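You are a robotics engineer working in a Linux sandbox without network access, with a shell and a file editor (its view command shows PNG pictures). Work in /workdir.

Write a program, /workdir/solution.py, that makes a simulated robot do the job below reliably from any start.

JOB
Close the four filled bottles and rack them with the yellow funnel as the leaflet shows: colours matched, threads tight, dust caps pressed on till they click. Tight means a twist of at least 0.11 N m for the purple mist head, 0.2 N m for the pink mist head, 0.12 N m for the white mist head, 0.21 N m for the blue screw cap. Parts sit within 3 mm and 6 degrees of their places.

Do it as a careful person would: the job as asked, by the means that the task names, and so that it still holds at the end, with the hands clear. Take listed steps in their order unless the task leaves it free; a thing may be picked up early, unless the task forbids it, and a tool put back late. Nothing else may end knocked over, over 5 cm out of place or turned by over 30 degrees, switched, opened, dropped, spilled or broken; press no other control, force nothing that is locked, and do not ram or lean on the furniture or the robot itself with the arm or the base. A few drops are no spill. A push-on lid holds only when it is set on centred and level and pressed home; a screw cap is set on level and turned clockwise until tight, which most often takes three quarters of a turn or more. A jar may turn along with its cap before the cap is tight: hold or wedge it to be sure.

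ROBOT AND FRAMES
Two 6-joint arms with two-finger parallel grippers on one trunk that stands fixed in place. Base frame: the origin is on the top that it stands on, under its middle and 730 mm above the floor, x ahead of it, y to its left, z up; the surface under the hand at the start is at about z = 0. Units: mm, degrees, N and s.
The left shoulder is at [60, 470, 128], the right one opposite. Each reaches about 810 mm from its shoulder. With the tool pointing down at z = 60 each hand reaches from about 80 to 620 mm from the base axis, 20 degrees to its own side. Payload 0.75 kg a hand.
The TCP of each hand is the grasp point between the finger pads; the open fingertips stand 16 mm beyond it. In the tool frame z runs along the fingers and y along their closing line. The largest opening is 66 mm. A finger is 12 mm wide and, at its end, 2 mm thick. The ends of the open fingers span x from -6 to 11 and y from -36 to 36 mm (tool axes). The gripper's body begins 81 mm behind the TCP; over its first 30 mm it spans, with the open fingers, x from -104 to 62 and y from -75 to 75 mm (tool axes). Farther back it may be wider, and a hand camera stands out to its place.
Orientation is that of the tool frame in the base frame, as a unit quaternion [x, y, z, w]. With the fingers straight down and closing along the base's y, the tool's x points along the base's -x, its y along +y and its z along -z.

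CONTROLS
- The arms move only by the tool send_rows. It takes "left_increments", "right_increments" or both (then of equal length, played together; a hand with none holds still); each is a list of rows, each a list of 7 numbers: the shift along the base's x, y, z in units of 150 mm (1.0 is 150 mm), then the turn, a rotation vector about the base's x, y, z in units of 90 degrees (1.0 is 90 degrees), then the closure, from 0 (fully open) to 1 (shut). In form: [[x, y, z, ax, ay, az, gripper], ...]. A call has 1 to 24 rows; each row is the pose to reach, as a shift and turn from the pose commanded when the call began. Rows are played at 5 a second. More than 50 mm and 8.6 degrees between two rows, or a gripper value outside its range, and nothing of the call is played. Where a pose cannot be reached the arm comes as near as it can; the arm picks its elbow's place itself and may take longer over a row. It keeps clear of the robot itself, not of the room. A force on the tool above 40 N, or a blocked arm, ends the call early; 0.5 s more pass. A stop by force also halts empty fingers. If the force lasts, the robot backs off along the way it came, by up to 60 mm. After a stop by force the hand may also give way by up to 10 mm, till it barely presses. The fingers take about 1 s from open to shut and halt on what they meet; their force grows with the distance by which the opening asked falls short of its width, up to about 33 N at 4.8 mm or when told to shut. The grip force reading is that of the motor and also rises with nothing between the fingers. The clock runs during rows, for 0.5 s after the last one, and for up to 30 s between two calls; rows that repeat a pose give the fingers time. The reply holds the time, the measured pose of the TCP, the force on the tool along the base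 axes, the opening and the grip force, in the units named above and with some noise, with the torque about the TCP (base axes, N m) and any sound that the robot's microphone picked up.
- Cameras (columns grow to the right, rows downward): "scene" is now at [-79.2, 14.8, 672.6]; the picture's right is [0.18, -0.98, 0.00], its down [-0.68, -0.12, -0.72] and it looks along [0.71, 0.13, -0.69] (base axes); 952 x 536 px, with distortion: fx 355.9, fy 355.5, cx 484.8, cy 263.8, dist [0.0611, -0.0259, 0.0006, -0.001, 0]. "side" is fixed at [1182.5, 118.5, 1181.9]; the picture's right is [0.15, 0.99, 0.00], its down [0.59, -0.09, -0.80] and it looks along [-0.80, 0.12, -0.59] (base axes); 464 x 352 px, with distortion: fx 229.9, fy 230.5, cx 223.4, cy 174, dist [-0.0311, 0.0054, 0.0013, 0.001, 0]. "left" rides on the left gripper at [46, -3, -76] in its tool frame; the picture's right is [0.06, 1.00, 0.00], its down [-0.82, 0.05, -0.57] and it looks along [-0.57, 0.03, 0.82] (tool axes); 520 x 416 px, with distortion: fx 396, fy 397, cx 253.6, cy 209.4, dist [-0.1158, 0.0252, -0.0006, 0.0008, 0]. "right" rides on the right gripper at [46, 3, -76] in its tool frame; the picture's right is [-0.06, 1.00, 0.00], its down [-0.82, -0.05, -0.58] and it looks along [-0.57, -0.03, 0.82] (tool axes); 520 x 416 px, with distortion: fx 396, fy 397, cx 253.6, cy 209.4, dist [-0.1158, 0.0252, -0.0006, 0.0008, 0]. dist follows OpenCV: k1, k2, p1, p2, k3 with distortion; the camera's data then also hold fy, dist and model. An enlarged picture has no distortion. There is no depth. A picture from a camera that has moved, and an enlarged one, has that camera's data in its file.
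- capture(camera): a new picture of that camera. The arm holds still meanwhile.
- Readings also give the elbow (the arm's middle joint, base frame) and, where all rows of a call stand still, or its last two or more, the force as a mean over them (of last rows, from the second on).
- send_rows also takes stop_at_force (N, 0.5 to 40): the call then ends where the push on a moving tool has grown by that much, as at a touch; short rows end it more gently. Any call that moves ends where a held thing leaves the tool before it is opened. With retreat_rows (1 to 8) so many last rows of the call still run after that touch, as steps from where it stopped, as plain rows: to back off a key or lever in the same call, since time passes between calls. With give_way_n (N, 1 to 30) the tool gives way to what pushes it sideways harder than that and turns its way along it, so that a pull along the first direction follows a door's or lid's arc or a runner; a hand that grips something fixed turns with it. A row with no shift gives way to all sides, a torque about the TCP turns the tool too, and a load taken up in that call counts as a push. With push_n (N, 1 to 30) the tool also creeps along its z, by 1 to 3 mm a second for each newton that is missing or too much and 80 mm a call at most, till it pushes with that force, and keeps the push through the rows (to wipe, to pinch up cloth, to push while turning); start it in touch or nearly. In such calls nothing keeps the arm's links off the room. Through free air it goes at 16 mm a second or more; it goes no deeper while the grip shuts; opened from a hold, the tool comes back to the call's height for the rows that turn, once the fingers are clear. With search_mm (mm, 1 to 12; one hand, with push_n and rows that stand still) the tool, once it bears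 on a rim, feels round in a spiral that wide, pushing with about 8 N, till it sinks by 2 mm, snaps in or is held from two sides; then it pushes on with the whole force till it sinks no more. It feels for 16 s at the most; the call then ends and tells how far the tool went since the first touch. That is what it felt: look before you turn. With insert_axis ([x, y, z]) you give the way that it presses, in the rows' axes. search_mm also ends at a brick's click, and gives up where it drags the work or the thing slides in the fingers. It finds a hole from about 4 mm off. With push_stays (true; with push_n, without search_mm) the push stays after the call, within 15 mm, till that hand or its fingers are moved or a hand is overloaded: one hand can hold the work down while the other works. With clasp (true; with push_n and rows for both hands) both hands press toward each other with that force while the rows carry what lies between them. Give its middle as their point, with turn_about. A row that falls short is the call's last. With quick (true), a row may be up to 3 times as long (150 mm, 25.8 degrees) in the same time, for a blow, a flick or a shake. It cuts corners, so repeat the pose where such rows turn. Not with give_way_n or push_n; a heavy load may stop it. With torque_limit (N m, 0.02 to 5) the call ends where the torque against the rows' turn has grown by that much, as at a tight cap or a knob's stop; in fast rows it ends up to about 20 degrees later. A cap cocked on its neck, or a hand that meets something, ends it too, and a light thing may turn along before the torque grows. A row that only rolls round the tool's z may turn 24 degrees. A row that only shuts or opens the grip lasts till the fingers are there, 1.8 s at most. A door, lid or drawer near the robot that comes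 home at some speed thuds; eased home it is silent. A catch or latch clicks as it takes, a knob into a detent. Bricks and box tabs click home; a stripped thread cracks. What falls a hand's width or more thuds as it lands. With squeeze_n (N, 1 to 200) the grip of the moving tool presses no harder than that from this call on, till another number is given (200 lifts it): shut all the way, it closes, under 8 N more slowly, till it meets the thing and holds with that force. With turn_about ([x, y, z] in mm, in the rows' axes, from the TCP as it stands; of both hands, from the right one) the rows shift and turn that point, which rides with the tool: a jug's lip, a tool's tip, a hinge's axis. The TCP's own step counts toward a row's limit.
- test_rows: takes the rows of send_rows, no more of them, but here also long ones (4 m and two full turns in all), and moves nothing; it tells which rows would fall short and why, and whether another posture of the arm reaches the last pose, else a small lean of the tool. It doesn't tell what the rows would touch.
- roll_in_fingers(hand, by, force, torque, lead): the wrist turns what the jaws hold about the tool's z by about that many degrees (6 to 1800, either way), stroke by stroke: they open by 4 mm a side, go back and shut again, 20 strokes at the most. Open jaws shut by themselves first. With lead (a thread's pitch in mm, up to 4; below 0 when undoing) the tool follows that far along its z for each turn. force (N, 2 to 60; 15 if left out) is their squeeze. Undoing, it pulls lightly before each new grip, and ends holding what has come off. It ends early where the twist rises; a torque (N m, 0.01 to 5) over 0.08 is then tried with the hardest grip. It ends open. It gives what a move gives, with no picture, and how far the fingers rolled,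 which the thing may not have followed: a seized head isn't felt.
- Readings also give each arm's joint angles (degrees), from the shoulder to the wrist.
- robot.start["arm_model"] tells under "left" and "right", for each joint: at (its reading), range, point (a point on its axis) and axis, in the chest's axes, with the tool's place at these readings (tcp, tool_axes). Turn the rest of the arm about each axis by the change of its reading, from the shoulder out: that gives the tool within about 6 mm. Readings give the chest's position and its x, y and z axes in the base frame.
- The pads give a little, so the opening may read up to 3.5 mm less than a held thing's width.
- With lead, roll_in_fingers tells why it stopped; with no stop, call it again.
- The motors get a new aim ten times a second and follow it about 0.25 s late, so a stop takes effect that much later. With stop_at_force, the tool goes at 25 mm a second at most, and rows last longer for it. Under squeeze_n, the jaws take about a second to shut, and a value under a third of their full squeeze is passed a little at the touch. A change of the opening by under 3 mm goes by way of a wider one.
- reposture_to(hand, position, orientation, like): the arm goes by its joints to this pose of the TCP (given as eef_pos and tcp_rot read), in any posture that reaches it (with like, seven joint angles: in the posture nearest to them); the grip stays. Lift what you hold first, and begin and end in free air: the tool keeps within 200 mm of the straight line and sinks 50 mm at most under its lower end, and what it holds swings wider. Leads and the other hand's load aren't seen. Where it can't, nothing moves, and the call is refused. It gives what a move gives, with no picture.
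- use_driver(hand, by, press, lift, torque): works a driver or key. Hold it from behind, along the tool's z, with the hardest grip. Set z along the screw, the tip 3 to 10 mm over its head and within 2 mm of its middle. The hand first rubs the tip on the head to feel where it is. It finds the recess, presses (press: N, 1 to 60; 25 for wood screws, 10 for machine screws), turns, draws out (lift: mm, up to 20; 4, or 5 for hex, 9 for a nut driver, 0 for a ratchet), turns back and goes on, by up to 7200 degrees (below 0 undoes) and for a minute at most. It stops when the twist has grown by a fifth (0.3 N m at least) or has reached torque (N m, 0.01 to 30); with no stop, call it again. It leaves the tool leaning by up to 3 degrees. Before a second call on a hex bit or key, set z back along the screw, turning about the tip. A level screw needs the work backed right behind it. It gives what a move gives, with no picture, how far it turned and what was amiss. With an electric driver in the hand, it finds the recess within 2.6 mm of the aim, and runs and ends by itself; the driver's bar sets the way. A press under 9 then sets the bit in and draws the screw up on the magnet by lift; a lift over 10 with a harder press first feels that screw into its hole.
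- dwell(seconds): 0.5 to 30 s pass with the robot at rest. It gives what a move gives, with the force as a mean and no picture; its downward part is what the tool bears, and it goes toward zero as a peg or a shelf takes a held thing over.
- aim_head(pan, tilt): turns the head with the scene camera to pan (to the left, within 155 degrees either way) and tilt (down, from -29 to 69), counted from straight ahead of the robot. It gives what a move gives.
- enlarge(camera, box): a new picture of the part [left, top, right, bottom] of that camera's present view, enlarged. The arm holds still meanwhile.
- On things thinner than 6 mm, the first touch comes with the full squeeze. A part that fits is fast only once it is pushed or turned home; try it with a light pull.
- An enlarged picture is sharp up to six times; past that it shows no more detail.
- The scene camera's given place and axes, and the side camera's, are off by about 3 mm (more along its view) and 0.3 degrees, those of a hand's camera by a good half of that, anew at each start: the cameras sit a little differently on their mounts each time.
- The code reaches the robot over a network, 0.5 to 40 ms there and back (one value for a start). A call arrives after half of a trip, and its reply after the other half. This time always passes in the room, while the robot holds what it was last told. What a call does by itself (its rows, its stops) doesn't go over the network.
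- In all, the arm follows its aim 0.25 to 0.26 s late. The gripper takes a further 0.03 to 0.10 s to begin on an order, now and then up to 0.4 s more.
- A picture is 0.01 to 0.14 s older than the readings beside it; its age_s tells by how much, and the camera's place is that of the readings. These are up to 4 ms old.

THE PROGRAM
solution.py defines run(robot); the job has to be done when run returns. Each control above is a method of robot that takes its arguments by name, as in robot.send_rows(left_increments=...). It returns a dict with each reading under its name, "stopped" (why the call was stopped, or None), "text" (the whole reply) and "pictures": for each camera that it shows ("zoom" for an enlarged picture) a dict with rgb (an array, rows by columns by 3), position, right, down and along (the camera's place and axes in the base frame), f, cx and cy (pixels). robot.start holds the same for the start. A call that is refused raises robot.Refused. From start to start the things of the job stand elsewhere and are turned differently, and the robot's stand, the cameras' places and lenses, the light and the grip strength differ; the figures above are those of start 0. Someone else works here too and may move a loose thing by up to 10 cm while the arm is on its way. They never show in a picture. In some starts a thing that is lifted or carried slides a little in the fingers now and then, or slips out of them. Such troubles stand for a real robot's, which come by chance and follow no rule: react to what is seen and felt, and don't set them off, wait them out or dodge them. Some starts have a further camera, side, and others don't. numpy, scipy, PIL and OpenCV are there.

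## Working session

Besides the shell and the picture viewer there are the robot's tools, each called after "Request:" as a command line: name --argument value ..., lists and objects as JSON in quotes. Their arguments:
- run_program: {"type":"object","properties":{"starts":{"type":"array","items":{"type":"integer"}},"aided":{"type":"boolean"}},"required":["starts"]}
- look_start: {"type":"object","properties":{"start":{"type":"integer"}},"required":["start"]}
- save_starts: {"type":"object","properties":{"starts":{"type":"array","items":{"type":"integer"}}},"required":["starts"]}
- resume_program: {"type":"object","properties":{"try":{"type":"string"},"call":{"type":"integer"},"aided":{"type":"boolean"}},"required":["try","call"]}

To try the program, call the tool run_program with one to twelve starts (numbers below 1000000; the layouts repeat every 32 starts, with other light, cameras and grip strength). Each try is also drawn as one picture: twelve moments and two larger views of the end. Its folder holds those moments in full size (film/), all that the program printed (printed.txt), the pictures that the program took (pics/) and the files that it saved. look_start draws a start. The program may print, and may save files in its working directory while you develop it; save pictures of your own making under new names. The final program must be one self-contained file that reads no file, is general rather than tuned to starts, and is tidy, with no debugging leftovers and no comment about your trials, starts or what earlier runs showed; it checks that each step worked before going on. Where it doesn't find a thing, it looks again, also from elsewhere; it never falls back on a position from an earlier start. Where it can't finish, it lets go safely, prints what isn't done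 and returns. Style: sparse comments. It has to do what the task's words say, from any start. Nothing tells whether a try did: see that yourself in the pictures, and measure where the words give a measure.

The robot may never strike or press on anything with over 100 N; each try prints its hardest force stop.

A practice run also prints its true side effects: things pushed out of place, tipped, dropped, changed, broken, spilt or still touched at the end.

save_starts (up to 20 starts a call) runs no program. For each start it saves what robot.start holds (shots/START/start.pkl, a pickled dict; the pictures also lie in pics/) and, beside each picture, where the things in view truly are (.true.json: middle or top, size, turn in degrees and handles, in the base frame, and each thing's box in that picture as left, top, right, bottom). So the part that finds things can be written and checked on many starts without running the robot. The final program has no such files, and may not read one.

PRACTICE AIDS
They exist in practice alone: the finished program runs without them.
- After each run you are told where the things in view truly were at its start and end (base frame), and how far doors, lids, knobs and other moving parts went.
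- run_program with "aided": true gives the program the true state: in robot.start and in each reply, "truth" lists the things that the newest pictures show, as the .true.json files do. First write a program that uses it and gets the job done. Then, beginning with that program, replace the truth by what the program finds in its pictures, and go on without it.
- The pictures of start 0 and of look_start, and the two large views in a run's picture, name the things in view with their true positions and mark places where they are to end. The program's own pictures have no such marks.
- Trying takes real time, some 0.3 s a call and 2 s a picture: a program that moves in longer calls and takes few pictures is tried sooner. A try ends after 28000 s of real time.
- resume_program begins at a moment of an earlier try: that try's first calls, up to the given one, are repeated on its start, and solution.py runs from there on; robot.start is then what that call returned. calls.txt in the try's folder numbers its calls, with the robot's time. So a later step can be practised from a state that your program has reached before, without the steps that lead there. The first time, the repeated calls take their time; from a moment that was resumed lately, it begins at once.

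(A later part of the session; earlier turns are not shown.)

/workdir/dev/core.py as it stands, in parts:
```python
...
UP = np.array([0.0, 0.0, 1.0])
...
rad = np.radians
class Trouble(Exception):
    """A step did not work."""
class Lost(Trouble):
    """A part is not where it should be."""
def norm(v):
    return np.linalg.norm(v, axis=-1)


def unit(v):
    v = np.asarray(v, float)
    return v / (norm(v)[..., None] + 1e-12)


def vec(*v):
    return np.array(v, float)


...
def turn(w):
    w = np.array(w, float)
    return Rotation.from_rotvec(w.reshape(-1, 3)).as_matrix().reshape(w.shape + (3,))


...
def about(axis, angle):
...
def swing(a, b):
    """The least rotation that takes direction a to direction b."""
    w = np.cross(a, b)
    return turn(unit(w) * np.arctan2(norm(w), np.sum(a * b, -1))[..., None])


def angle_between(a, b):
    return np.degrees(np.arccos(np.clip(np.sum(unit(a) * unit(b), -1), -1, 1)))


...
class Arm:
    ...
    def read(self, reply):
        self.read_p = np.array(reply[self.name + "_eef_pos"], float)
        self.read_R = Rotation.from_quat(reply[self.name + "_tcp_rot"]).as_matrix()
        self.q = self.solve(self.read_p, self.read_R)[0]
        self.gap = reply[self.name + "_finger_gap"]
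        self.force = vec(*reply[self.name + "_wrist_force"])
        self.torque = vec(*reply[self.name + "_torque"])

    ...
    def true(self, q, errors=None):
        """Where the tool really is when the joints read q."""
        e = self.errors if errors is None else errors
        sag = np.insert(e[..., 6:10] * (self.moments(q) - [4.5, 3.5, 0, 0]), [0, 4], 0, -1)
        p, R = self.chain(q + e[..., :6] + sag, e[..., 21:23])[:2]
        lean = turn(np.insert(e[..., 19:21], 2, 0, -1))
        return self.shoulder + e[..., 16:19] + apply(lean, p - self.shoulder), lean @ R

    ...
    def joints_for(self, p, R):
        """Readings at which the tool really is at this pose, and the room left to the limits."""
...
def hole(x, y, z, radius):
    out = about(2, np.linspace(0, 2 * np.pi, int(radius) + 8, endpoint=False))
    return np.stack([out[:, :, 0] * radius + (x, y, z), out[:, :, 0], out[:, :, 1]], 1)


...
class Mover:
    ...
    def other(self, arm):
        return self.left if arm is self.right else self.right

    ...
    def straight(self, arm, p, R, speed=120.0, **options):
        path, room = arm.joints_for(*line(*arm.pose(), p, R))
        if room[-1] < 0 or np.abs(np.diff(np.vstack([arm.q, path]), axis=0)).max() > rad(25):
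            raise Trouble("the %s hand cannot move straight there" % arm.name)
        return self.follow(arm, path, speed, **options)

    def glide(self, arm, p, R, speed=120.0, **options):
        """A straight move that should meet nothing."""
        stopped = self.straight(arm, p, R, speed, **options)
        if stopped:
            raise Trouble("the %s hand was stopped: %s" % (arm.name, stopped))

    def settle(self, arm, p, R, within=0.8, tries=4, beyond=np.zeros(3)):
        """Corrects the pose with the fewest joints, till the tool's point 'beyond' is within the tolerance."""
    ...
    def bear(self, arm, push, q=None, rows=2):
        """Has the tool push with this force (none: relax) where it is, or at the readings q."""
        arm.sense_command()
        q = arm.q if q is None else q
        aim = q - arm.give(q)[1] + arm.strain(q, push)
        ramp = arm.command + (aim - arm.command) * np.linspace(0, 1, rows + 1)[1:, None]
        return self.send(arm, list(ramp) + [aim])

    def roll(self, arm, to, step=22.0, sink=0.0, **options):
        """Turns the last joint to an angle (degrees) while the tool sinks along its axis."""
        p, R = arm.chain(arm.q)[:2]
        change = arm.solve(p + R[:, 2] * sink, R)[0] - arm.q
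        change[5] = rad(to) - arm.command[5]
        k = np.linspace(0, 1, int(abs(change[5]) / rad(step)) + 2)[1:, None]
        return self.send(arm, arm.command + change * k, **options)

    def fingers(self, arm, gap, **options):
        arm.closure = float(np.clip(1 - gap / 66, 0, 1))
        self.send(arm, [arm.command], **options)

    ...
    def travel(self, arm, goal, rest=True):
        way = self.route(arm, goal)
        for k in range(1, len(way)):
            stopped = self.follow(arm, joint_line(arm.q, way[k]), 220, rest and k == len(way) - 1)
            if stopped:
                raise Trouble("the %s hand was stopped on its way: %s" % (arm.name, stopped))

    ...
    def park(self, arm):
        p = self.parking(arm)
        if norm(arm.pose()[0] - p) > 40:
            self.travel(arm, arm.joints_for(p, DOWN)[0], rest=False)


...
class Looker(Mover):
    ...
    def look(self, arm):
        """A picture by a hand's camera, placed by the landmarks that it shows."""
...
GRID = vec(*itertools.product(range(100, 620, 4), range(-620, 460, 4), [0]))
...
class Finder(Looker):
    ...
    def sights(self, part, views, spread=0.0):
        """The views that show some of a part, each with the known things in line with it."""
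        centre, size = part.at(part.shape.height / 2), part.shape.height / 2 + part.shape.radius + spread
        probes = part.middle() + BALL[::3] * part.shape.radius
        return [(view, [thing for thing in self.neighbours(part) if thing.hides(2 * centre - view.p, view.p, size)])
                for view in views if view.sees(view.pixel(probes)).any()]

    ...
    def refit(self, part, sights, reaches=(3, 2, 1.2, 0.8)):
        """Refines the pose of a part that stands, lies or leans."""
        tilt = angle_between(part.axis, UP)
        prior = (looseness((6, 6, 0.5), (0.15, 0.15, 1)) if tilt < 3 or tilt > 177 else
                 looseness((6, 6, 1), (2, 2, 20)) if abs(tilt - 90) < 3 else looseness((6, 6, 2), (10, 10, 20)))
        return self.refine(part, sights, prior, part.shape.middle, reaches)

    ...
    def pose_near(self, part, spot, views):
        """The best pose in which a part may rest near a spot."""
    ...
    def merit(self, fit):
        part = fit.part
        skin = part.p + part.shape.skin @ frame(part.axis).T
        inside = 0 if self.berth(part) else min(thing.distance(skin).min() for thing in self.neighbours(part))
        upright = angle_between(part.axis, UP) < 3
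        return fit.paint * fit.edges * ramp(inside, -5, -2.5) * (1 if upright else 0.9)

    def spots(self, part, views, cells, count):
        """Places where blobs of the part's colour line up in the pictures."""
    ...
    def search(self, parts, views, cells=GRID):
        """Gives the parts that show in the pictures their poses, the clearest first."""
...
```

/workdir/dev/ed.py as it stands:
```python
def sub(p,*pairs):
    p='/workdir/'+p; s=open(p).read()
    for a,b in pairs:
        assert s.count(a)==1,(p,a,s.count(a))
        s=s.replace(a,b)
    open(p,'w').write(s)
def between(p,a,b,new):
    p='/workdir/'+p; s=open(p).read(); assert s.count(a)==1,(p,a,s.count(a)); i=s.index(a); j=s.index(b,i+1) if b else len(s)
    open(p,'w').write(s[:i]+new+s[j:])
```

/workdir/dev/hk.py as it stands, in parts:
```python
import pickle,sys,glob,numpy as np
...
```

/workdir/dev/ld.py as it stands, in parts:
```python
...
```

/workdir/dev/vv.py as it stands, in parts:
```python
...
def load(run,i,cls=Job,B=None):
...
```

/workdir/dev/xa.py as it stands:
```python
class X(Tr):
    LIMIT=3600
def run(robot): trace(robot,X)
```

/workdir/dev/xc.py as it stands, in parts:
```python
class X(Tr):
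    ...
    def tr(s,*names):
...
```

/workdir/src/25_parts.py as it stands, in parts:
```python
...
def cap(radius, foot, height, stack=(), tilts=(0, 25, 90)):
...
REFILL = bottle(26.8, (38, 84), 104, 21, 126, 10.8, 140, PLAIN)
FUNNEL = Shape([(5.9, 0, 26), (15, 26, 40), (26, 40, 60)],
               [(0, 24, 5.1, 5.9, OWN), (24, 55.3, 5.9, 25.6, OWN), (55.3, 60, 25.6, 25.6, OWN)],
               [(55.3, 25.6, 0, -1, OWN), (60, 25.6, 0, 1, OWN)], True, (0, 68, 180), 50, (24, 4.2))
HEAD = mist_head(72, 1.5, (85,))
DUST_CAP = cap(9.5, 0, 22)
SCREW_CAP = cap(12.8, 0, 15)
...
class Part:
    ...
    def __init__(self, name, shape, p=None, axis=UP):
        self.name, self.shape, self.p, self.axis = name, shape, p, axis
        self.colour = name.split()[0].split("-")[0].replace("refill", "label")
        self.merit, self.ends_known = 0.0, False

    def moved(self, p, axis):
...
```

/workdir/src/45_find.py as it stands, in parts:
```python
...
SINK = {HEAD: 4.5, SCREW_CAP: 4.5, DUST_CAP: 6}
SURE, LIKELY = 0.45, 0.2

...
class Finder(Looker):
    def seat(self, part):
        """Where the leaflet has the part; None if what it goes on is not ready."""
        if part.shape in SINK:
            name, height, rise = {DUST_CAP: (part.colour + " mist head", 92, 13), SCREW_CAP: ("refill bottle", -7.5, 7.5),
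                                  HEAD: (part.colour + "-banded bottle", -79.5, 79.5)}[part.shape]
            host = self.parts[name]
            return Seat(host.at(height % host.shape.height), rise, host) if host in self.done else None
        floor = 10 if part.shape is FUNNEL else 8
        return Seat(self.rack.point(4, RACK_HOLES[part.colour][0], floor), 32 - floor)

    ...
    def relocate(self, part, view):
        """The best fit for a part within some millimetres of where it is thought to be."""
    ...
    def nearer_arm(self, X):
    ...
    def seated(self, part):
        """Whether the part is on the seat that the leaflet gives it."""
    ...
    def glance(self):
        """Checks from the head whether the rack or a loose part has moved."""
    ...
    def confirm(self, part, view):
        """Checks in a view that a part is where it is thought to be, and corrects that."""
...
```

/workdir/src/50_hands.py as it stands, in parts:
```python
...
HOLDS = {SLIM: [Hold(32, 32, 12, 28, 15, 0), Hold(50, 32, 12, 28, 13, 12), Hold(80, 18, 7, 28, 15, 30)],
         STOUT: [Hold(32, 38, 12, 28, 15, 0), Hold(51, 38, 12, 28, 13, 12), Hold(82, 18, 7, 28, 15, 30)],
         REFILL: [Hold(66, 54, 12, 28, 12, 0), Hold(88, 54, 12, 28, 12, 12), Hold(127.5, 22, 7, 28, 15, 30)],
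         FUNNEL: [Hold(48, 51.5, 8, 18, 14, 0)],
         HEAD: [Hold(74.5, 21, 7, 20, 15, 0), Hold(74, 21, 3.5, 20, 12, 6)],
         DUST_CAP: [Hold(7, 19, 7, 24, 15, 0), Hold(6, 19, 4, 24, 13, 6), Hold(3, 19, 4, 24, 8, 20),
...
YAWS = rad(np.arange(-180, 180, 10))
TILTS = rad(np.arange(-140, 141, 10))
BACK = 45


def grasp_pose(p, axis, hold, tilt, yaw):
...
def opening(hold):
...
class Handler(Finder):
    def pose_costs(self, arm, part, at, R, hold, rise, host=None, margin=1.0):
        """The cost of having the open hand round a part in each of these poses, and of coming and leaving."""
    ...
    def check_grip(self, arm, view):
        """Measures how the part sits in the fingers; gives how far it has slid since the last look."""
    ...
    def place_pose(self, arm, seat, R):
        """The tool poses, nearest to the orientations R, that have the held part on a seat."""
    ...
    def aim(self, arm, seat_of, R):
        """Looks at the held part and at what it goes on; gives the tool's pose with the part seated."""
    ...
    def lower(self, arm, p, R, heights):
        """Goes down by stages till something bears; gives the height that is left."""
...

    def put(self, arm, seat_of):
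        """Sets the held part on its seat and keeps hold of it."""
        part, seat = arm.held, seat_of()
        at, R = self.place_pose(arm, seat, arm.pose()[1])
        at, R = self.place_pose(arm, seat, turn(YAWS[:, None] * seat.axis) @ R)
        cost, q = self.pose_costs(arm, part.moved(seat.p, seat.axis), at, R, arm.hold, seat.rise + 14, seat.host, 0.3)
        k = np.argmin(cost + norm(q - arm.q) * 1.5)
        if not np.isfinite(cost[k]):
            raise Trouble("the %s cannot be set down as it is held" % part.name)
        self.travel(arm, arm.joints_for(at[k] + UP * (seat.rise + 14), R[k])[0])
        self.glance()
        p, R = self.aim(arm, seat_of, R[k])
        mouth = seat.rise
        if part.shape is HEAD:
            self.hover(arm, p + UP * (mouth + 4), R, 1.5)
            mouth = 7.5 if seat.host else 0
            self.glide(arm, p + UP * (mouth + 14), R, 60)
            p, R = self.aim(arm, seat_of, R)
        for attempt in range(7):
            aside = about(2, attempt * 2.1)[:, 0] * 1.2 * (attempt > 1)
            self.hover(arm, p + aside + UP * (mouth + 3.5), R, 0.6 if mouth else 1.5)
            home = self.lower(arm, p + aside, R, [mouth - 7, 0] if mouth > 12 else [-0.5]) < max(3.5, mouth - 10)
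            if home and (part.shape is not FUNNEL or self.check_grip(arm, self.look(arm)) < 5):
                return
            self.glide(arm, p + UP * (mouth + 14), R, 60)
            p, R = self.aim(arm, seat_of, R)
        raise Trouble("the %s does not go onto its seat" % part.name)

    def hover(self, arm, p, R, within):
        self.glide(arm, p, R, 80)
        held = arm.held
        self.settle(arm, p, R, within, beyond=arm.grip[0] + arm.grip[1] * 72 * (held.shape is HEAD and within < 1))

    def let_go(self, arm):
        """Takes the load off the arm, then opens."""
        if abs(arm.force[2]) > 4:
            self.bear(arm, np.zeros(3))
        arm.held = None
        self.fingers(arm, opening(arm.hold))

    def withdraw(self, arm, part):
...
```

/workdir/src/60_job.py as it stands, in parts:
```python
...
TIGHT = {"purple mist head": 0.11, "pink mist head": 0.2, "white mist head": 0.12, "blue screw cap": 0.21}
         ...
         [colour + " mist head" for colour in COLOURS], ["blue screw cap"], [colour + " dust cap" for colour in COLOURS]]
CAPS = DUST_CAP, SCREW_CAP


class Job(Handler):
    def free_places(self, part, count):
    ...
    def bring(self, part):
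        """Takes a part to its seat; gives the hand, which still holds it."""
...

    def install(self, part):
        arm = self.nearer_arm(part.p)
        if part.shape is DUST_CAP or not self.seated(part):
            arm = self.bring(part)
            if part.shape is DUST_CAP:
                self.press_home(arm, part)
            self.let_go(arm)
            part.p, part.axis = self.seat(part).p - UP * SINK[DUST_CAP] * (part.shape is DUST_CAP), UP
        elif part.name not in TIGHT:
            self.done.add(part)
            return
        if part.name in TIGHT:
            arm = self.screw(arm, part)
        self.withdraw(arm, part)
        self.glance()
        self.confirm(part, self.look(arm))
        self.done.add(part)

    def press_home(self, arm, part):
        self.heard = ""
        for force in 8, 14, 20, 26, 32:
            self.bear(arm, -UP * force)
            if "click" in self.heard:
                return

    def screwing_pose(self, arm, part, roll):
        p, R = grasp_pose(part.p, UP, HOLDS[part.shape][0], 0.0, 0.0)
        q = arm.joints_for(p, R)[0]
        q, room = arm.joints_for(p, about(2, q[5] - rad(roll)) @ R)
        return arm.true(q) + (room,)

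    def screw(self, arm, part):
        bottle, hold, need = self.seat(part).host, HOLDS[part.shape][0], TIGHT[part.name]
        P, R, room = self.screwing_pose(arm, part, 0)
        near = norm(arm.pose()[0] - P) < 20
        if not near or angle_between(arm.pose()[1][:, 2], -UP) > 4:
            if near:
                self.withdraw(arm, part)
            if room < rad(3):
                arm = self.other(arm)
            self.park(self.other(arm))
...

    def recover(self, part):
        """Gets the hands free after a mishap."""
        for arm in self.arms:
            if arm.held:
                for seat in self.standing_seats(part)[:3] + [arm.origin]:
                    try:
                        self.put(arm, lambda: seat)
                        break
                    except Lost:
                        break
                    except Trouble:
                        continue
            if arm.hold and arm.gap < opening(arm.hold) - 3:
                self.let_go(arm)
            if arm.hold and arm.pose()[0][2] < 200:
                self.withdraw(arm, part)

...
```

```bash
cd /workdir && ./py dev/hk.py 024 2>&1 | cut -c1-200 | head -50
```

```text
64 193:pum g19.3 d1 t0 | 202:pum g19.0 d3 t0!! | 224:pum g18.8 d1 t0 | 382:whm g19.6 d1 t0 | 388:whm g19.8 d1 t0 | 402:whm g19.7 d1 t0 | 419:whm g19.2 d3 t0!! | 474:bls g23.9 d0 t0 | 488:bls g24.5 d2 
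66 186:pum g19.4 d1 t0 | 192:pum g19.2 d1 t0 | 205:pum g19.3 d0 t0 | 216:pum g18.9 d1 t0 | 243:pim g19.2 d0 t0 | 249:pim g18.9 d5 t4!! | 265:pim g19.5 d2 t0 | 279:pim g18.9 d1 t0 | 312:whm g19.5 d3 t0
68 182:pum g19.5 d1 t0 | 192:pum g19.2 d1 t0 | 208:pum g19.2 d3 t3!! | 222:pum g19.1 d1 t0 | 251:pim g19.2 d1 t0 | 261:pim g19.2 d0 t0 | 273:pim g18.7 d1 t0 | 288:pim g18.8 d0 t0 | 315:whm g19.8 d1 t0
69 47:pid g18.2 d1 t90 | 66:pid g18.3 d0 t0 | 247:pum g19.7 d1 t0 | 254:pum g19.2 d4 t5!! | 270:pum g19.3 d2 t0 | 282:pum g19.3 d1 t0 | 342:pim g19.0 d0 t0 | 353:pim g19.2 d1 t0 | 368:pim g18.9 d0 t0 
75 198:pum g19.3 d3 t10!! | 212:pum g19.1 d4 t4!! | 227:pum g19.0 d1 t0 | 267:pim g18.9 d0 t0 | 277:pim g19.0 d5 t5!! | 290:pim g18.7 d1 t0 | 305:pim g18.5 d0 t0 | 332:whm g19.2 d1 t0 | 338:whm g19.9 
76 
78 48:bls g23.7 d1 t90 | 69:bls g23.9 d1 t90 | 88:bls g24.5 d3 t90!! | 110:bls g24.7 d0 t0 | 135:whd g18.4 d3 t90!! | 157:whd g18.0 d0 t0 | 321:pum g19.0 d0 t0 | 327:pum g19.7 d1 t0 | 346:pum g19.3 d1
82 151:pid g18.4 d1 t89 | 171:pid g17.8 d1 t89 | 248:pum g19.1 d0 t0 | 257:pum g18.9 d4 t5!! | 276:pum g19.0 d1 t0 | 312:pim g19.3 d1 t0 | 320:pim g18.9 d1 t0 | 333:pim g19.0 d1 t0 | 348:pim g18.9 d1 
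83 51:whd g18.5 d2 t90 | 71:whd g18.5 d0 t0 | 202:pid g18.3 d1 t90 | 224:pid g21.6 d0 t89 | 244:pid g17.7 d0 t0 | 296:pum g19.2 d1 t0 | 302:pum g19.2 d0 t0 | 320:pum g18.8 d1 t0 | 347:pim g19.2 d0 t0 
95 
```

```bash
cd /workdir && ./py dev/tt.py 024:69 247 284 "purple mist,purple-b" | cut -c1-190
```

```text
247 r 1 d 0 0 0 0 0 0 | p 211.1 -86.7 113.2 q6 -17 F 2 3 1 Tz 0.01 gap 36.4 | pur 213 -90 54 t0 y127.0 ; pur 213 -90 73 t0 y-59.0 
248 r 7 d -0 -0 0 1 -7 148 | p 211.2 -88.2 113.3 q6 -164 F -0 -2 -2 Tz 0.00 gap 36.4 | pur 213 -90 54 t0 y127.0 ; pur 213 -90 73 t0 y-59.0 
249 r 3 d 0 -0 0 -0 0 -1 | p 211.0 -88.0 113.5 q6 -165 F -0 2 -0 Tz 0.02 gap 36.4 | pur 213 -90 54 t0 y127.0 ; pur 213 -90 73 t0 y-59.0 
250 r 1 d 0 0 0 0 0 0 | p 211.2 -88.2 113.5 q6 -164 F 0 2 -0 Tz 0.04 gap 19.6 | pur 214 -91 54 t0 y127.0 ; pur 214 -91 73 t0 y-59.0 
251 r 3 d -2 -5 -14 -2 1 0 | p 211.0 -88.4 113.2 q6 -164 F 3 8 16 Tz 0.01 gap 19.6 | pur 214 -91 54 t0 y127.0 ; pur 214 -91 73 t0 y-59.0 
252 r 15 d -0 0 -3 -8 1 -329 | p 210.4 -88.3 110.1 q6 164 F 2 5 11 Tz 0.04 gap 19.2 | pur 214 -91 54 t1 y126.0 ; pur 214 -91 70 t1 y-26.0 
253 r 3 d 4 8 12 2 -1 0 | p 210.4 -87.2 111.9 q6 165 F -3 -5 0 Tz 0.01 gap 19.2 | pur 214 -90 56 t1 y126.0 ; pur 214 -90 72 t1 y-26.0 
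254 r 1 d 0 0 0 0 0 0 | p 210.8 -87.0 112.0 q6 165 F -3 -7 -3 Tz -0.05 gap 34.3 | pur 211 -90 57 t5 y126.0 ; pur 210 -89 73 t5 y-26.0 
255 r 15 d 0 0 0 3 -13 329 | p 212.4 -85.6 113.1 q6 -164 F -0 -3 1 Tz 0.00 gap 34.7 | pur 214 -90 54 t0 y127.0 ; pur 214 -90 71 t0 y-25.0 
256 r 3 d -0 -0 0 0 -0 -1 | p 212.6 -84.9 112.1 q6 -163 F 0 0 2 Tz 0.05 gap 34.7 | pur 214 -90 54 t0 y127.0 ; pur 214 -90 71 t0 y-25.0 
257 r 3 d -1 -2 -2 -0 0 0 | p 211.3 -87.0 109.4 q6 -163 F -0 -1 2 Tz 0.03 gap 34.7 | pur 214 -90 54 t0 y127.0 ; pur 214 -90 71 t0 y-25.0 
258 r 1 d 0 0 0 0 0 0 | p 211.3 -87.1 109.4 q6 -163 F -0 -0 1 Tz 0.03 gap 19.5 | pur 214 -90 54 t0 y127.0 ; pur 214 -90 71 t0 y-25.0 
259 r 3 d -3 -6 -14 -2 1 0 | p 211.2 -87.2 109.1 q6 -163 F 1 4 16 Tz 0.01 gap 19.5 | pur 214 -90 54 t0 y127.0 ; pur 214 -90 70 t0 y-25.0 
260 r 10 d -0 0 -2 -5 1 -208 | p 210.6 -87.9 107.0 q6 44 F 4 6 19 Tz 0.13 gap 19.2 | pur 214 -90 54 t0 y116.0 ; pur 214 -90 69 t0 y130.0 
261 r 3 d 4 11 6 -2 -0 1 | p 210.7 -84.1 107.6 q6 46 F -5 -11 8 Tz -0.05 gap 19.1 | pur 214 -88 55 t3 y116.0 ; pur 214 -88 69 t3 y130.0 
262 r 6 d -0 -0 -0 -1 -1 -30 | p 211.9 -82.6 107.4 q6 76 F -4 -9 9 Tz 0.11 gap 19.1 | pur 215 -88 55 t4 y90.0 ; pur 215 -87 69 t4 y102.0 
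263 r 3 d -4 -5 -9 -4 2 0 | p 210.0 -83.4 106.7 q6 76 F -2 -6 14 Tz -0.01 gap 19.2 | pur 214 -89 55 t3 y91.0 ; pur 214 -88 69 t3 y103.0 
264 r 6 d -0 -0 -0 -1 -2 -30 | p 208.9 -83.2 106.5 q6 104 F -2 -2 18 Tz 0.18 gap 19.2 | pur 213 -89 55 t3 y66.0 ; pur 213 -88 69 t3 y74.0 
265 r 3 d 1 6 1 -1 -1 1 | p 210.5 -80.9 106.4 q6 105 F -4 -11 14 Tz 0.03 gap 19.1 | pur 214 -88 55 t4 y66.0 ; pur 214 -87 69 t4 y74.0 
266 r 5 d -0 -0 -0 -1 -3 -29 | p 209.9 -80.5 106.4 q6 134 F -2 -6 15 Tz 0.17 gap 19.3 | pur 214 -88 55 t4 y42.0 ; pur 214 -87 69 t4 y46.0 
267 r 3 d -0 2 -2 -2 -0 1 | p 211.0 -79.4 106.0 q6 134 F -4 -13 16 Tz 0.03 gap 19.3 | pur 214 -87 55 t5 y42.0 ; pur 214 -86 69 t5 y46.0 
268 r 6 d -0 -0 -0 -1 -4 -30 | p 211.3 -78.9 105.6 q6 164 F -3 -10 17 Tz 0.21 gap 19.3 | pur 214 -87 55 t5 y24.0 ; pur 214 -86 69 t5 y19.0 
269 r 3 d 1 -9 11 8 -1 1 | p 210.9 -84.8 105.5 q6 162 F 2 6 16 Tz 0.04 gap 19.3 | pur 214 -90 54 t1 y24.0 ; pur 214 -89 69 t1 y19.0 
270 r 1 d 0 0 0 0 0 0 | p 210.2 -86.4 103.6 q6 162 F 1 2 4 Tz 0.00 gap 34.0 | pur 214 -91 54 t0 y24.0 ; pur 214 -91 69 t0 y19.0 
271 r 15 d 0 0 0 3 -13 326 | p 209.9 -90.7 96.3 q6 -165 F -3 -7 -2 Tz -0.02 gap 34.0 | pur 213 -90 54 t0 y34.0 ; pur 213 -90 69 t0 y29.0 
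272 r 3 d -0 -0 0 0 0 -1 | p 209.6 -89.4 98.6 q6 -164 F 1 0 1 Tz 0.01 gap 34.0 | pur 213 -90 54 t0 y34.0 ; pur 213 -90 69 t0 y29.0 
273 r 3 d 2 2 8 1 -1 1 | p 211.7 -86.4 101.9 q6 -164 F 1 2 1 Tz 0.03 gap 34.0 | pur 213 -90 54 t0 y34.0 ; pur 213 -90 69 t0 y29.0 
274 r 3 d -0 -1 4 0 -0 -0 | p 211.7 -87.2 106.7 q6 -164 F 2 7 1 Tz 0.01 gap 34.0 | pur 213 -90 54 t0 y34.0 ; pur 213 -90 69 t0 y29.0 
275 r 1 d 0 0 0 0 0 0 | p 211.1 -87.0 105.9 q6 -164 F 2 6 2 Tz -0.02 gap 19.3 | pur 213 -90 54 t0 y34.0 ; pur 213 -90 69 t0 y29.0 
276 r 3 d -1 -2 -10 -1 0 -0 | p 211.1 -87.0 105.8 q6 -164 F 1 3 9 Tz -0.04 gap 19.3 | pur 213 -90 54 t0 y34.0 ; pur 213 -90 69 t0 y29.0 
277 r 3 d -0 13 -4 -9 0 0 | p 211.3 -78.3 105.5 q6 -161 F -5 -12 10 Tz 0.02 gap 19.3 | pur 214 -87 55 t6 y34.0 ; pur 214 -85 69 t6 y29.0 
278 r 6 d -0 -0 -0 -1 -4 -30 | p 211.3 -78.1 105.5 q6 -158 F -1 -3 1 Tz -0.19 gap 19.2 | pur 214 -87 55 t5 y30.0 ; pur 214 -86 70 t6 y24.0 STOP
279 r 3 d 1 -10 -0 8 0 -1 | p 212.7 -86.4 105.2 q6 -160 F 3 8 8 Tz 0.00 gap 19.4 | pur 214 -90 54 t1 y29.0 ; pur 214 -90 69 t1 y23.0 
280 r 3 d 0 0 0 -0 0 -0 | p 212.5 -86.9 105.4 q6 -160 F 0 1 1 Tz 0.01 gap 19.3 | pur 214 -91 54 t1 y29.0 ; pur 214 -91 69 t1 y23.0 
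281 r 3 d -0 0 1 0 -0 0 | p 212.1 -87.4 106.3 q6 -160 F 1 2 1 Tz 0.00 gap 19.3 | pur 214 -91 55 t1 y29.0 ; pur 214 -91 70 t1 y23.0 
282 r 1 d 0 0 0 0 0 0 | p 212.1 -87.4 106.3 q6 -160 F -0 -2 -1 Tz 0.03 gap 36.1 | pur 214 -90 54 t0 y29.0 ; pur 214 -90 69 t0 y23.0 
283 r 6 d -0 -1 45 0 -0 0 | p 211.7 -87.7 149.3 q6 -160 F 1 4 2 Tz 0.01 gap 36.1 | pur 214 -90 54 t0 y29.0 ; pur 214 -90 69 t0 y23.0 
284 enlarge
```

```bash
cd /workdir && grep -h -B1 -A9 "  press z" runs/024_start69/out.txt | cut -c1-150 | head -40; grep -c "pop" runs/024_*/out.txt; grep -h -B7 -A4 "pop" runs/024_*/out.txt | cut -c1-150 | head -50
```

```text
755|1071   lower from [-0.1 0.1 15.9] to [-0.5 0.3 0.6] F [-1 -2 -2]
755|1071   press z 131.6
756|1072   bear [-0 -0 -8] z 130.7 F [2 2 3]
757|1074   !! None | heard: snap
757|1074   bear [-0 -0 -14] z 126.6 F [2 2 4]
758|1075   bear [-0 -0 -20] z 125.8 F [2 6 22]
759|1076   bear [-0 -0 -26] z 125.3 F [2 4 22]
760|1077   bear [-0 -0 -32] z 121.6 F [0 3 22]
765|1081   fit v156 0.58*0.88 moved [-0.1 -0.4 0.0] e[0 -0 -1] t0/0
765|1081 PICK pink dust cap [319 -262 8] [0.0 0.0 1.0] right tilt 0 low 7.0 skew 0 cost 22 w2745
769|1088   fit v158 0.77*0.94 moved [0.3 0.0 0.0] e[0 -0 0] t0/0
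--
785|1110   lower from [-0.3 0.0 16.3] to [0.4 0.0 0.3] F [-0 1 -0]
785|1110   press z 130.0
786|1111   bear [-0 -0 -8] z 129.5 F [2 2 4]
787|1112   bear [-0 -0 -14] z 126.0 F [1 2 4]
788|1113   !! None | heard: snap
788|1113   bear [-0 -0 -20] z 124.0 F [2 5 19]
789|1114   bear [-0 -0 -26] z 123.8 F [0 1 20]
790|1116   bear [-0 -0 -32] z 121.8 F [2 6 24]
795|1120   fit v163 0.63*0.86 moved [0.0 -0.8 0.1] e[0 -0 -1] t0/0
798|1126   fit v164 0.78*1.00 moved [-0.4 -0.3 0.0] e[1 0 -0] t0/0
799|1126  ends white dust cap v165 keep [0.0 0.0 1.0] [0.02 0.00 0.02 1.00] e[1 0 -0] t0/0
--
820|1156   lower from [-0.5 0.1 16.6] to [0.1 0.4 -0.2] F [-3 -2 -2]
820|1156   press z 132.8
821|1158   bear [-0 -0 -8] z 129.5 F [2 3 3]
822|1159   !! None | heard: snap
822|1159   bear [-0 -0 -14] z 128.3 F [2 2 8]
823|1160   bear [-0 -0 -20] z 128.0 F [4 6 17]
824|1161   bear [-0 -0 -26] z 127.8 F [3 4 22]
825|1162   bear [-0 -0 -32] z 126.6 F [2 4 24]
830|1166   fit v172 0.36*0.84 moved [1.1 -0.8 0.0] e[1 1 -1] t0/0
831|1170 FINISHED w3042
runs/024_start64/out.txt:0
runs/024_start66/out.txt:0
runs/024_start68/out.txt:0
runs/024_start69/out.txt:0
runs/024_start75/out.txt:1
runs/024_start76/out.txt:0
runs/024_start78/out.txt:0
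runs/024_start82/out.txt:0
runs/024_start83/out.txt:0
runs/024_start95/out.txt:0
534|829   press z 130.7
535|830   bear [-0 -0 -8] z 130.9 F [0 -4 2]
536|832   !! None | heard: snap
536|832   bear [-0 -0 -14] z 126.5 F [-1 3 6]
537|833   bear [-0 -0 -20] z 125.9 F [2 -8 22]
538|834   bear [-0 -0 -26] z 125.8 F [-1 5 17]
539|835   bear [-0 -0 -32] z 118.7 F [2 -12 31]
540|836   !! None | heard: pop
541|837   !! None | heard: snap
544|839   fit v117 0.66*0.88 moved [-0.5 0.0 0.0] e[0 -0 -1] t0/0
547|847   fit v118 0.78*0.96 moved [0.0 -0.2 0.0] e[-0 0 -0] t0/0
548|847  ends pink dust cap v119 keep [0.0 0.0 1.0] [0.01 0.00 0.05 1.00] e[-0 0 -0] t0/0
```

```bash
cd /workdir && cat dev/ed.py && cat > /tmp/p1.py <<'EOF'
import sys; sys.path.insert(0,'dev')
from ed import *
between('src/50_hands.py','    def put(self, arm, seat_of):','    def let_go(self, arm):','''    def put(self, arm, seat_of):
        """Sets the held part on its seat and keeps hold of it."""
        part, seat = arm.held, seat_of()
        at, R = self.place_pose(arm, seat, arm.pose()[1])
        at, R = self.place_pose(arm, seat, turn(YAWS[:, None] * seat.axis) @ R)
        cost, q = self.pose_costs(arm, part.moved(seat.p, seat.axis), at, R, arm.hold, seat.rise + 14, seat.host, 0.3)
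        k = np.argmin(cost + norm(q - arm.q) * 1.5)
        if not np.isfinite(cost[k]):
            raise Trouble("the %s cannot be set down as it is held" % part.name)
        self.travel(arm, arm.joints_for(at[k] + UP * (seat.rise + 14), R[k])[0])
        self.glance()
        p, R = self.aim(arm, seat_of, R[k])
        threaded = seat.host is not None and part.shape in TIPPED
        mouth = seat.rise
        if part.shape is HEAD:
            self.hover(arm, p + UP * (mouth + 4), R, 1.5)
            mouth = NECK if seat.host else 0
            self.glide(arm, p + UP * (mouth + 14), R, 60)
            p, R = self.aim(arm, seat_of, R)
        for attempt in range(8):
            aside = about(2, attempt * 2.1)[:, 0] * 1.2 * (attempt > 1)
            if threaded:
                home = self.hook_on(arm, p + aside, R, (-1) ** attempt)
            else:
                self.hover(arm, p + aside + UP * (mouth + 3.5), R, 0.6 if mouth else 1.5)
                home = self.lower(arm, p + aside, R, [mouth - 7, 0] if mouth > 12 else [-0.5]) < max(3.5, mouth - 10)
            if home and (part.shape is not FUNNEL or self.check_grip(arm, self.look(arm)) < 5):
                return
            self.glide(arm, p + UP * (mouth + 14), R, 60)
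            p, R = self.aim(arm, seat_of, R)
        raise Trouble("the %s does not go onto its seat" % part.name)

    def hook_on(self, arm, p, R, way):
        """Hooks the low edge of a tipped cap over its neck, draws it against the neck and sets it level.
        The bottle leans along at first, so the draw is longer than its play."""
        shape = arm.held.shape
        rim = arm.grip[0] + arm.grip[1] * shape.stack[-1 - (shape is HEAD)][1]
        side = unit(np.cross(R[:, 1], UP)) * way
        tip = rad(TIPPED[shape])
        dip = (shape.radius - 1) * np.sin(tip)

        def pose(out, down, tipped):
            Q = turn(np.cross(UP, side) * tipped) @ R
            return p + (R - Q) @ rim + side * out + UP * (NECK - down), Q

        above = pose(3.7, -dip - 2, tip)
        self.glide(arm, *above, 60)
        self.settle(arm, *above, 0.8, 2, rim)
        for stage in (3.7, dip / 3 + 1.2, tip), (-6.5, dip / 3 + 3, tip * 0.6), (-2.5, 5.5, 0):
            if self.straight(arm, *pose(*stage), 20, free=False):
                return False
        if (arm.pose()[0] + arm.pose()[1] @ rim - p - R @ rim)[2] > NECK - 2.5:
            return False
        return self.lower(arm, p, R, [0]) < 3

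    def hover(self, arm, p, R, within):
        self.glide(arm, p, R, 80)
        self.settle(arm, p, R, within, beyond=arm.grip[0])

''')
sub('src/50_hands.py',('BACK = 45\n','BACK = 45\nTIPPED = {HEAD: 10, SCREW_CAP: 15}\n'))
sub('src/45_find.py',('SURE, LIKELY','NECK = 7.5\nSURE, LIKELY'),('("refill bottle", -7.5, 7.5)','("refill bottle", -NECK, NECK)'),('-79.5, 79.5)','-72 - NECK, 72 + NECK)'))
between('src/60_job.py','    def install(self, part):','    def recover(self, part):','''    def install(self, part):
        self.heard = ""
        arm = self.nearer_arm(part.p)
        if part.shape is DUST_CAP or not self.seated(part):
            arm = self.bring(part)
            if part.shape is DUST_CAP:
                self.press_home(arm)
            self.let_go(arm)
            part.p, part.axis = self.seat(part).p - UP * SINK[DUST_CAP] * (part.shape is DUST_CAP), UP
            part.turned = 0
        elif part.name not in TIGHT:
            self.done.add(part)
            return
        if part.name in TIGHT:
            arm = self.screw(arm, part)
        self.withdraw(arm, part)
        self.glance()
        self.confirm(part, self.look(arm))
        if not self.seated(part):
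            raise Lost("the %s is not on its seat" % part.name)
        if part.shape is DUST_CAP and not self.snapped():
            raise Trouble("the %s did not click" % part.name)
        self.done.add(part)

    def snapped(self):
        return max(self.heard.rfind("snap"), self.heard.rfind("click")) > self.heard.rfind("pop")

    def press_home(self, arm):
        for force in 8, 13, 18, 23, 28:
            self.bear(arm, -UP * force)
            if self.snapped():
                return

    def screwing_pose(self, arm, part, roll):
        """The tool's pose over a cap on its neck, with the last joint at this angle, and the room to its limits."""
        foot = self.seat(part).p - UP * min(part.turned * LEAD, SINK[part.shape])
        p, R = grasp_pose(foot, UP, HOLDS[part.shape][0], 0.0, 0.0)
        q = arm.joints_for(p, R)[0]
        q, room = arm.joints_for(p, about(2, q[5] - rad(roll)) @ R)
        return arm.true(q) + (room,)

    def come_over(self, arm, part):
        """Brings an open hand, pointing down, round a cap on its neck; gives that hand."""
        hold = HOLDS[part.shape][0]
        p, R, room = self.screwing_pose(arm, part, 0)
        near = norm(arm.pose()[0] - p) < 20
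        if not near or angle_between(arm.pose()[1][:, 2], -UP) > 4:
            if near:
                self.withdraw(arm, part)
            if room < rad(3):
                arm = self.other(arm)
            self.park(self.other(arm))
            arm.closure = 1 - opening(hold) / 66
            p, R, room = self.screwing_pose(arm, part, -WRIST)
            self.travel(arm, arm.joints_for(p + UP * BACK, R)[0])
            self.look(arm)
            self.glide(arm, *self.screwing_pose(arm, part, -WRIST)[:2], 60)
        arm.hold = hold
        return arm

    def stroke(self, arm, part, lean):
        """Turns a cap as far as the wrist goes or till it is tight, and tells whether it is. The bottle is
        kept from turning along by a press and, near the thread's end, by leaning it till it jams in its hole."""
        bottle, need = self.seat(part).host, TIGHT[part.name]

        def level():
            p, R = arm.pose()
            return np.r_[centre[:2], p[2]], swing(R[:, 2], -UP) @ R

        def turn_to(angle, step):
            return self.roll(arm, angle, step, (angle - np.degrees(arm.q[5])) * LEAD, torque_limit=need + 0.04)

        self.roll(arm, -WRIST)
        centre = self.screwing_pose(arm, part, 0)[0]
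        self.settle(arm, centre, level()[1], 1.2)
        self.fingers(arm, 0, squeeze_n=200 if need > 0.15 else 24)
        if abs(arm.gap - arm.hold.width + 1) > 3:
            raise Lost("the fingers did not close on the %s" % part.name)
        self.bear(arm, -UP * 16)
        free = min(FREE_RUN[part.shape] - part.turned, 2 * WRIST)
        tight = free > 20 and turn_to(free - WRIST, 22)
        if not tight and arm.q[5] < rad(WRIST - 60):
            T = turn(self.rack.R[:, 0] * rad(lean if bottle.shape is REFILL else -lean))
            (p, R), pivot = level(), bottle.at(8)
            self.bear(arm, -UP * 15, arm.joints_for(pivot + T @ (p - pivot), T @ R)[0])
            while not tight and arm.q[5] < rad(WRIST - 20):
                tight = turn_to(min(np.degrees(arm.q[5]) + 160, WRIST), 8)
        part.turned += np.degrees(arm.q[5]) + WRIST
        if tight and part.turned < FREE_RUN[part.shape] / 2:
            self.roll(arm, -WRIST)
            part.turned, tight = 0, False
        self.straight(arm, *level(), 60, free=False)
        self.let_go(arm)
        return tight

    def screw(self, arm, part):
        """Screws a cap down. The last stroke ends early enough for the open hand to roll on, clear of the cap."""
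        arm = self.come_over(arm, part)
        for lean in 7, 7, 8, 8.5, 9, 9, 9:
            tight = self.stroke(arm, part, lean)
            if tight and arm.q[5] < rad(WRIST - 80):
                break
        part.p = self.seat(part).p - UP * SINK[part.shape]
        for angle in WRIST, 0, WRIST, -WRIST:
            self.roll(arm, angle)
            fit = self.relocate(part, self.look(arm))
            if norm(fit.part.p - part.p) < 3.5:
                break
        if not tight:
            raise Trouble("the %s did not get tight" % part.name)
        return arm

''')
sub('src/60_job.py',('CAPS = DUST_CAP, SCREW_CAP\n','CAPS = DUST_CAP, SCREW_CAP\n# Degrees that the wrist rolls to either side and that a thread runs freely; its lead in mm a degree.\nWRIST, FREE_RUN, LEAD = 165, {HEAD: 480, SCREW_CAP: 390}, 3 / 360\n'))
sub('src/25_parts.py',('self.merit, self.ends_known = 0.0, False','self.merit, self.ends_known, self.turned = 0.0, False, 0.0'))
EOF
python3 /tmp/p1.py; grep -n "survey w\|find\|found\|EXC\|GAVE" runs/024_start95/out.txt runs/025_start111/out.txt runs/024_start76/out.txt | cut -c1-420; cat dev/e8.py
```

```text
def sub(p,*pairs):
    p='/workdir/'+p; s=open(p).read()
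    for a,b in pairs:
        assert s.count(a)==1,(p,a,s.count(a))
        s=s.replace(a,b)
    open(p,'w').write(s)
def between(p,a,b,new):
    p='/workdir/'+p; s=open(p).read(); assert s.count(a)==1,(p,a,s.count(a)); i=s.index(a); j=s.index(b,i+1) if b else len(s)
    open(p,'w').write(s[:i]+new+s[j:])
runs/024_start95/out.txt:2:23|36  find purple-banded bottle merit 0.00 v10
runs/024_start95/out.txt:3:59|184 EXC Trouble('the purple-banded bottle was not found') trace:2044 work:1919 survey:1988 survey:1420 find:1991 find:1445
runs/025_start111/out.txt:2:23|42  find purple-banded bottle merit 0.00 v10
runs/025_start111/out.txt:3:59|217 EXC Trouble('the purple-banded bottle was not found') trace:2044 work:2112 survey:1988 survey:1420 find:1991 find:1445
runs/024_start76/out.txt:2:1|4 EXC Trouble('the left hand was stopped: stopped in row 14 (left hand): the arm was blocked; the commanded pose is now the measured one') trace:2044 work:1919 survey:1988 survey:1414 glide:861
from vv import *
# survey regression on dumps: e8.py RUN:START ...
for run in sys.argv[1:]:
    B=None; V=[]; tr={}
    for i in range(2,11):
        B,v=load(run,i,B=B); V.append(v); tr.update(v.d['truth'])
    for P in B.parts.values(): P.p=None
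    t0=time.time(); B.search(B.parts.values(),V)
    print(run,'%.0fs'%(time.time()-t0),' '.join('%s%s:%s'%(P.name[:3],P.name.split()[-1][0].upper(),'MISS' if P.p is None else '%.2f/%.0f'%(P.merit,norm(P.at(P.shape.height/2)-vec(*tr[P.name]['centre'])-v.d['off']))) for P in B.wanted),len(B.placed()),flush=True)Traceback (most recent call last):
  File "/tmp/p1.py", line 64, in <module>
    sub('src/45_find.py',('SURE, LIKELY','NECK = 7.5\nSURE, LIKELY'),('("refill bottle", -7.5, 7.5)','("refill bottle", -NECK, NECK)'),('-79.5, 79.5)','-72 - NECK, 72 + NECK)'))
    ~~~^^^^^^^^^^^^^^^^^^^^^^^^^^^^^^^^^^^^^^^^^^^^^^^^^^^^^^^^^^^^^^^^^^^^^^^^^^^^^^^^^^^^^^^^^^^^^^^^^^^^^^^^^^^^^^^^^^^^^^^^^^^^^^^^^^^^^^^^^^^^^^^^^^^^^^^^^^^^^^^^^^^^^^^^^^
  File "/workdir/dev/ed.py", line 4, in sub
    assert s.count(a)==1,(p,a,s.count(a))
           ^^^^^^^^^^^^^
AssertionError: ('/workdir/src/45_find.py', 'SURE, LIKELY', 2)
```

```bash
cd /workdir && python3 - <<'EOF'
s=open('/tmp/p1.py').read()
i=s.index("sub('src/45_find.py'")
s="import sys; sys.path.insert(0,'dev')\nfrom ed import *\n"+s[i:].replace("('SURE, LIKELY','NECK = 7.5\\nSURE, LIKELY')","('SURE, LIKELY =','NECK = 7.5\\nSURE, LIKELY =')")
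s+='''
sub('src/50_hands.py',('self.hook_on(arm, p + aside, R, (-1) ** attempt)','self.hook_on(arm, p + aside, R, seat.rise - NECK, (-1) ** attempt)'),('def hook_on(self, arm, p, R, way)','def hook_on(self, arm, p, R, stem, way)'),('shape.stack[-1 - (shape is HEAD)][1]','stem'))
'''
exec(s)
EOF
./build.sh dev/rec.py dev/tr.py dev/xa.py; ./py dev/vv.py 3 025:111:2,3,4,5,6,7 024:95:2,4,6
```

```text
(no output)
```

View /tmp/a.jpg

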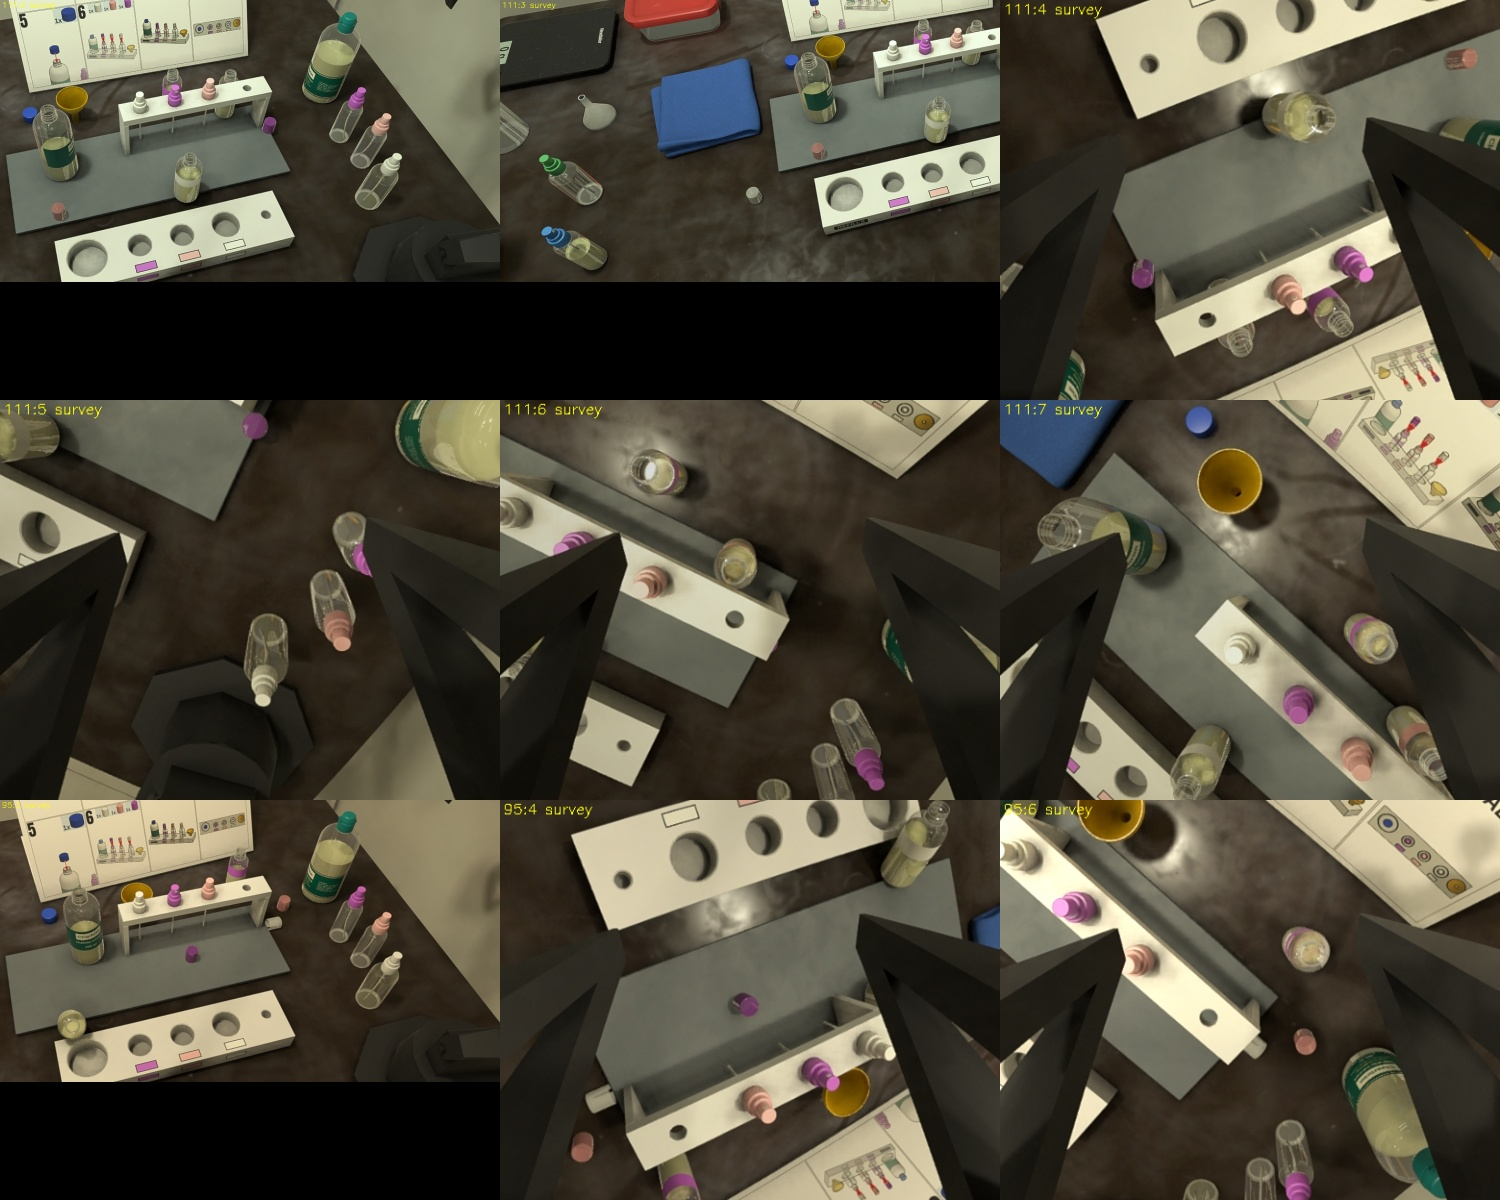

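```bash
cd /workdir && cat > dev/e9.py <<'EOF'
from vv import *
run,name=sys.argv[1],sys.argv[2]; last=int(sys.argv[3]) if len(sys.argv)>3 else 10
B=None; V=[]; tr={}
for i in range(2,last+1):
    B,v=load(run,i,B=B); V.append(v); tr.update(v.d['truth'])
for P in B.parts.values(): P.p=None
B.search(B.parts.values(),V)
print(' '.join('%s%s:%s'%(P.name[:3],P.name.split()[-1][0].upper(),'MISS' if P.p is None else '%.2f/%.0f'%(P.merit,norm(P.at(P.shape.height/2)-vec(*tr[P.name]['centre'])-v.d['off']) if P.name in tr else -1)) for P in B.parts.values()))
P=B.parts[name]; P.p=None; c=vec(*tr[name]['centre'])+v.d['off']; print(c,tr[name]['tilt'])
T=P.moved(c-UP*P.shape.height/2,UP)
print('spots',B.spots(P,V,GRID,6).round())
f=B.refit(T,B.sights(T,V)); print('all',round(f.paint,2),round(f.edges,2),round(f.seen,2),B.merit(f),(f.part.p-T.p).round(1))
for i,v in enumerate(V):
    s=B.sights(T,[v])
    if s:
        g=B.refit(f.part,s,(1.2,)); print(i+2,'paint %.2f edges %.2f seen %.2f'%g[1:])
f=B.pose_near(P,c,V); print('near',f and (f[1:],f.part.p.round()))
EOF
./py dev/e9.py 025:111 "purple-banded bottle"; ./py dev/e9.py 024:95 "purple-banded bottle"
```

```text
refB:0.33/1 purB:MISS pinB:MISS whiB:0.66/1 yelF:0.52/1 bluC:0.64/0 purH:0.77/1 pinH:0.70/1 whiH:0.29/1 purC:0.62/0 pinC:0.73/0 whiC:0.78/1 greS:0.39/-1 purS:0.71/-1 pinS:0.71/-1 whiS:0.68/-1 greS:0.33/-1 bluS:0.69/-1
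[ 465.51 -213.53   46.  ] 0
spots [[ 428. -304.   39.]
 [ 268. -176.   31.]
 [ 404. -288.   39.]
 [ 196.  340.   31.]
 [ 356.  -16.   39.]
 [ 236.  344.   31.]]
all 0.59 0.77 2.27 0.4566549057039247 [0.2 0.2 0.3]
2 paint 0.13 edges 0.76 seen 0.23
3 paint 0.13 edges 0.79 seen 0.22
4 paint 0.14 edges 0.78 seen 0.49
6 paint 0.43 edges 0.71 seen 0.73
7 paint 0.53 edges 0.82 seen 0.52
8 paint 0.11 edges 0.55 seen 0.09
near ((0.5464105675107873, np.float64(0.7710758935163884), 2.1577416218200836), array([ 466., -213.,    0.]))
refB:0.47/1 purB:MISS pinB:0.71/1 whiB:0.63/1 yelF:0.57/1 bluC:0.79/1 purH:0.77/1 pinH:0.72/0 whiH:0.30/1 purC:0.81/1 pinC:0.73/1 whiC:0.71/1 greS:0.39/-1 purS:0.64/-1 pinS:0.72/-1 whiS:0.64/-1 greS:0.46/-1 bluS:0.67/-1
[ 488.74 -343.61   46.  ] 0
spots [[208. 144.  31.]
 [276. -28.  31.]
 [172. 136.  31.]
 [380. -60.  39.]
 [200. 336.  31.]
 [292.  -4.  39.]]
all 0.6 0.76 2.78 0.4590448475198461 [-0.9 -0.5  0.3]
2 paint 0.56 edges 0.72 seen 0.69
3 paint 0.56 edges 0.72 seen 0.70
4 paint 0.74 edges 0.88 seen 0.75
6 paint 0.08 edges 0.70 seen 0.66
near ((0.6007186326198277, np.float64(0.7643477336356258), 2.7844681119701846), array([ 488., -344.,    0.]))
```

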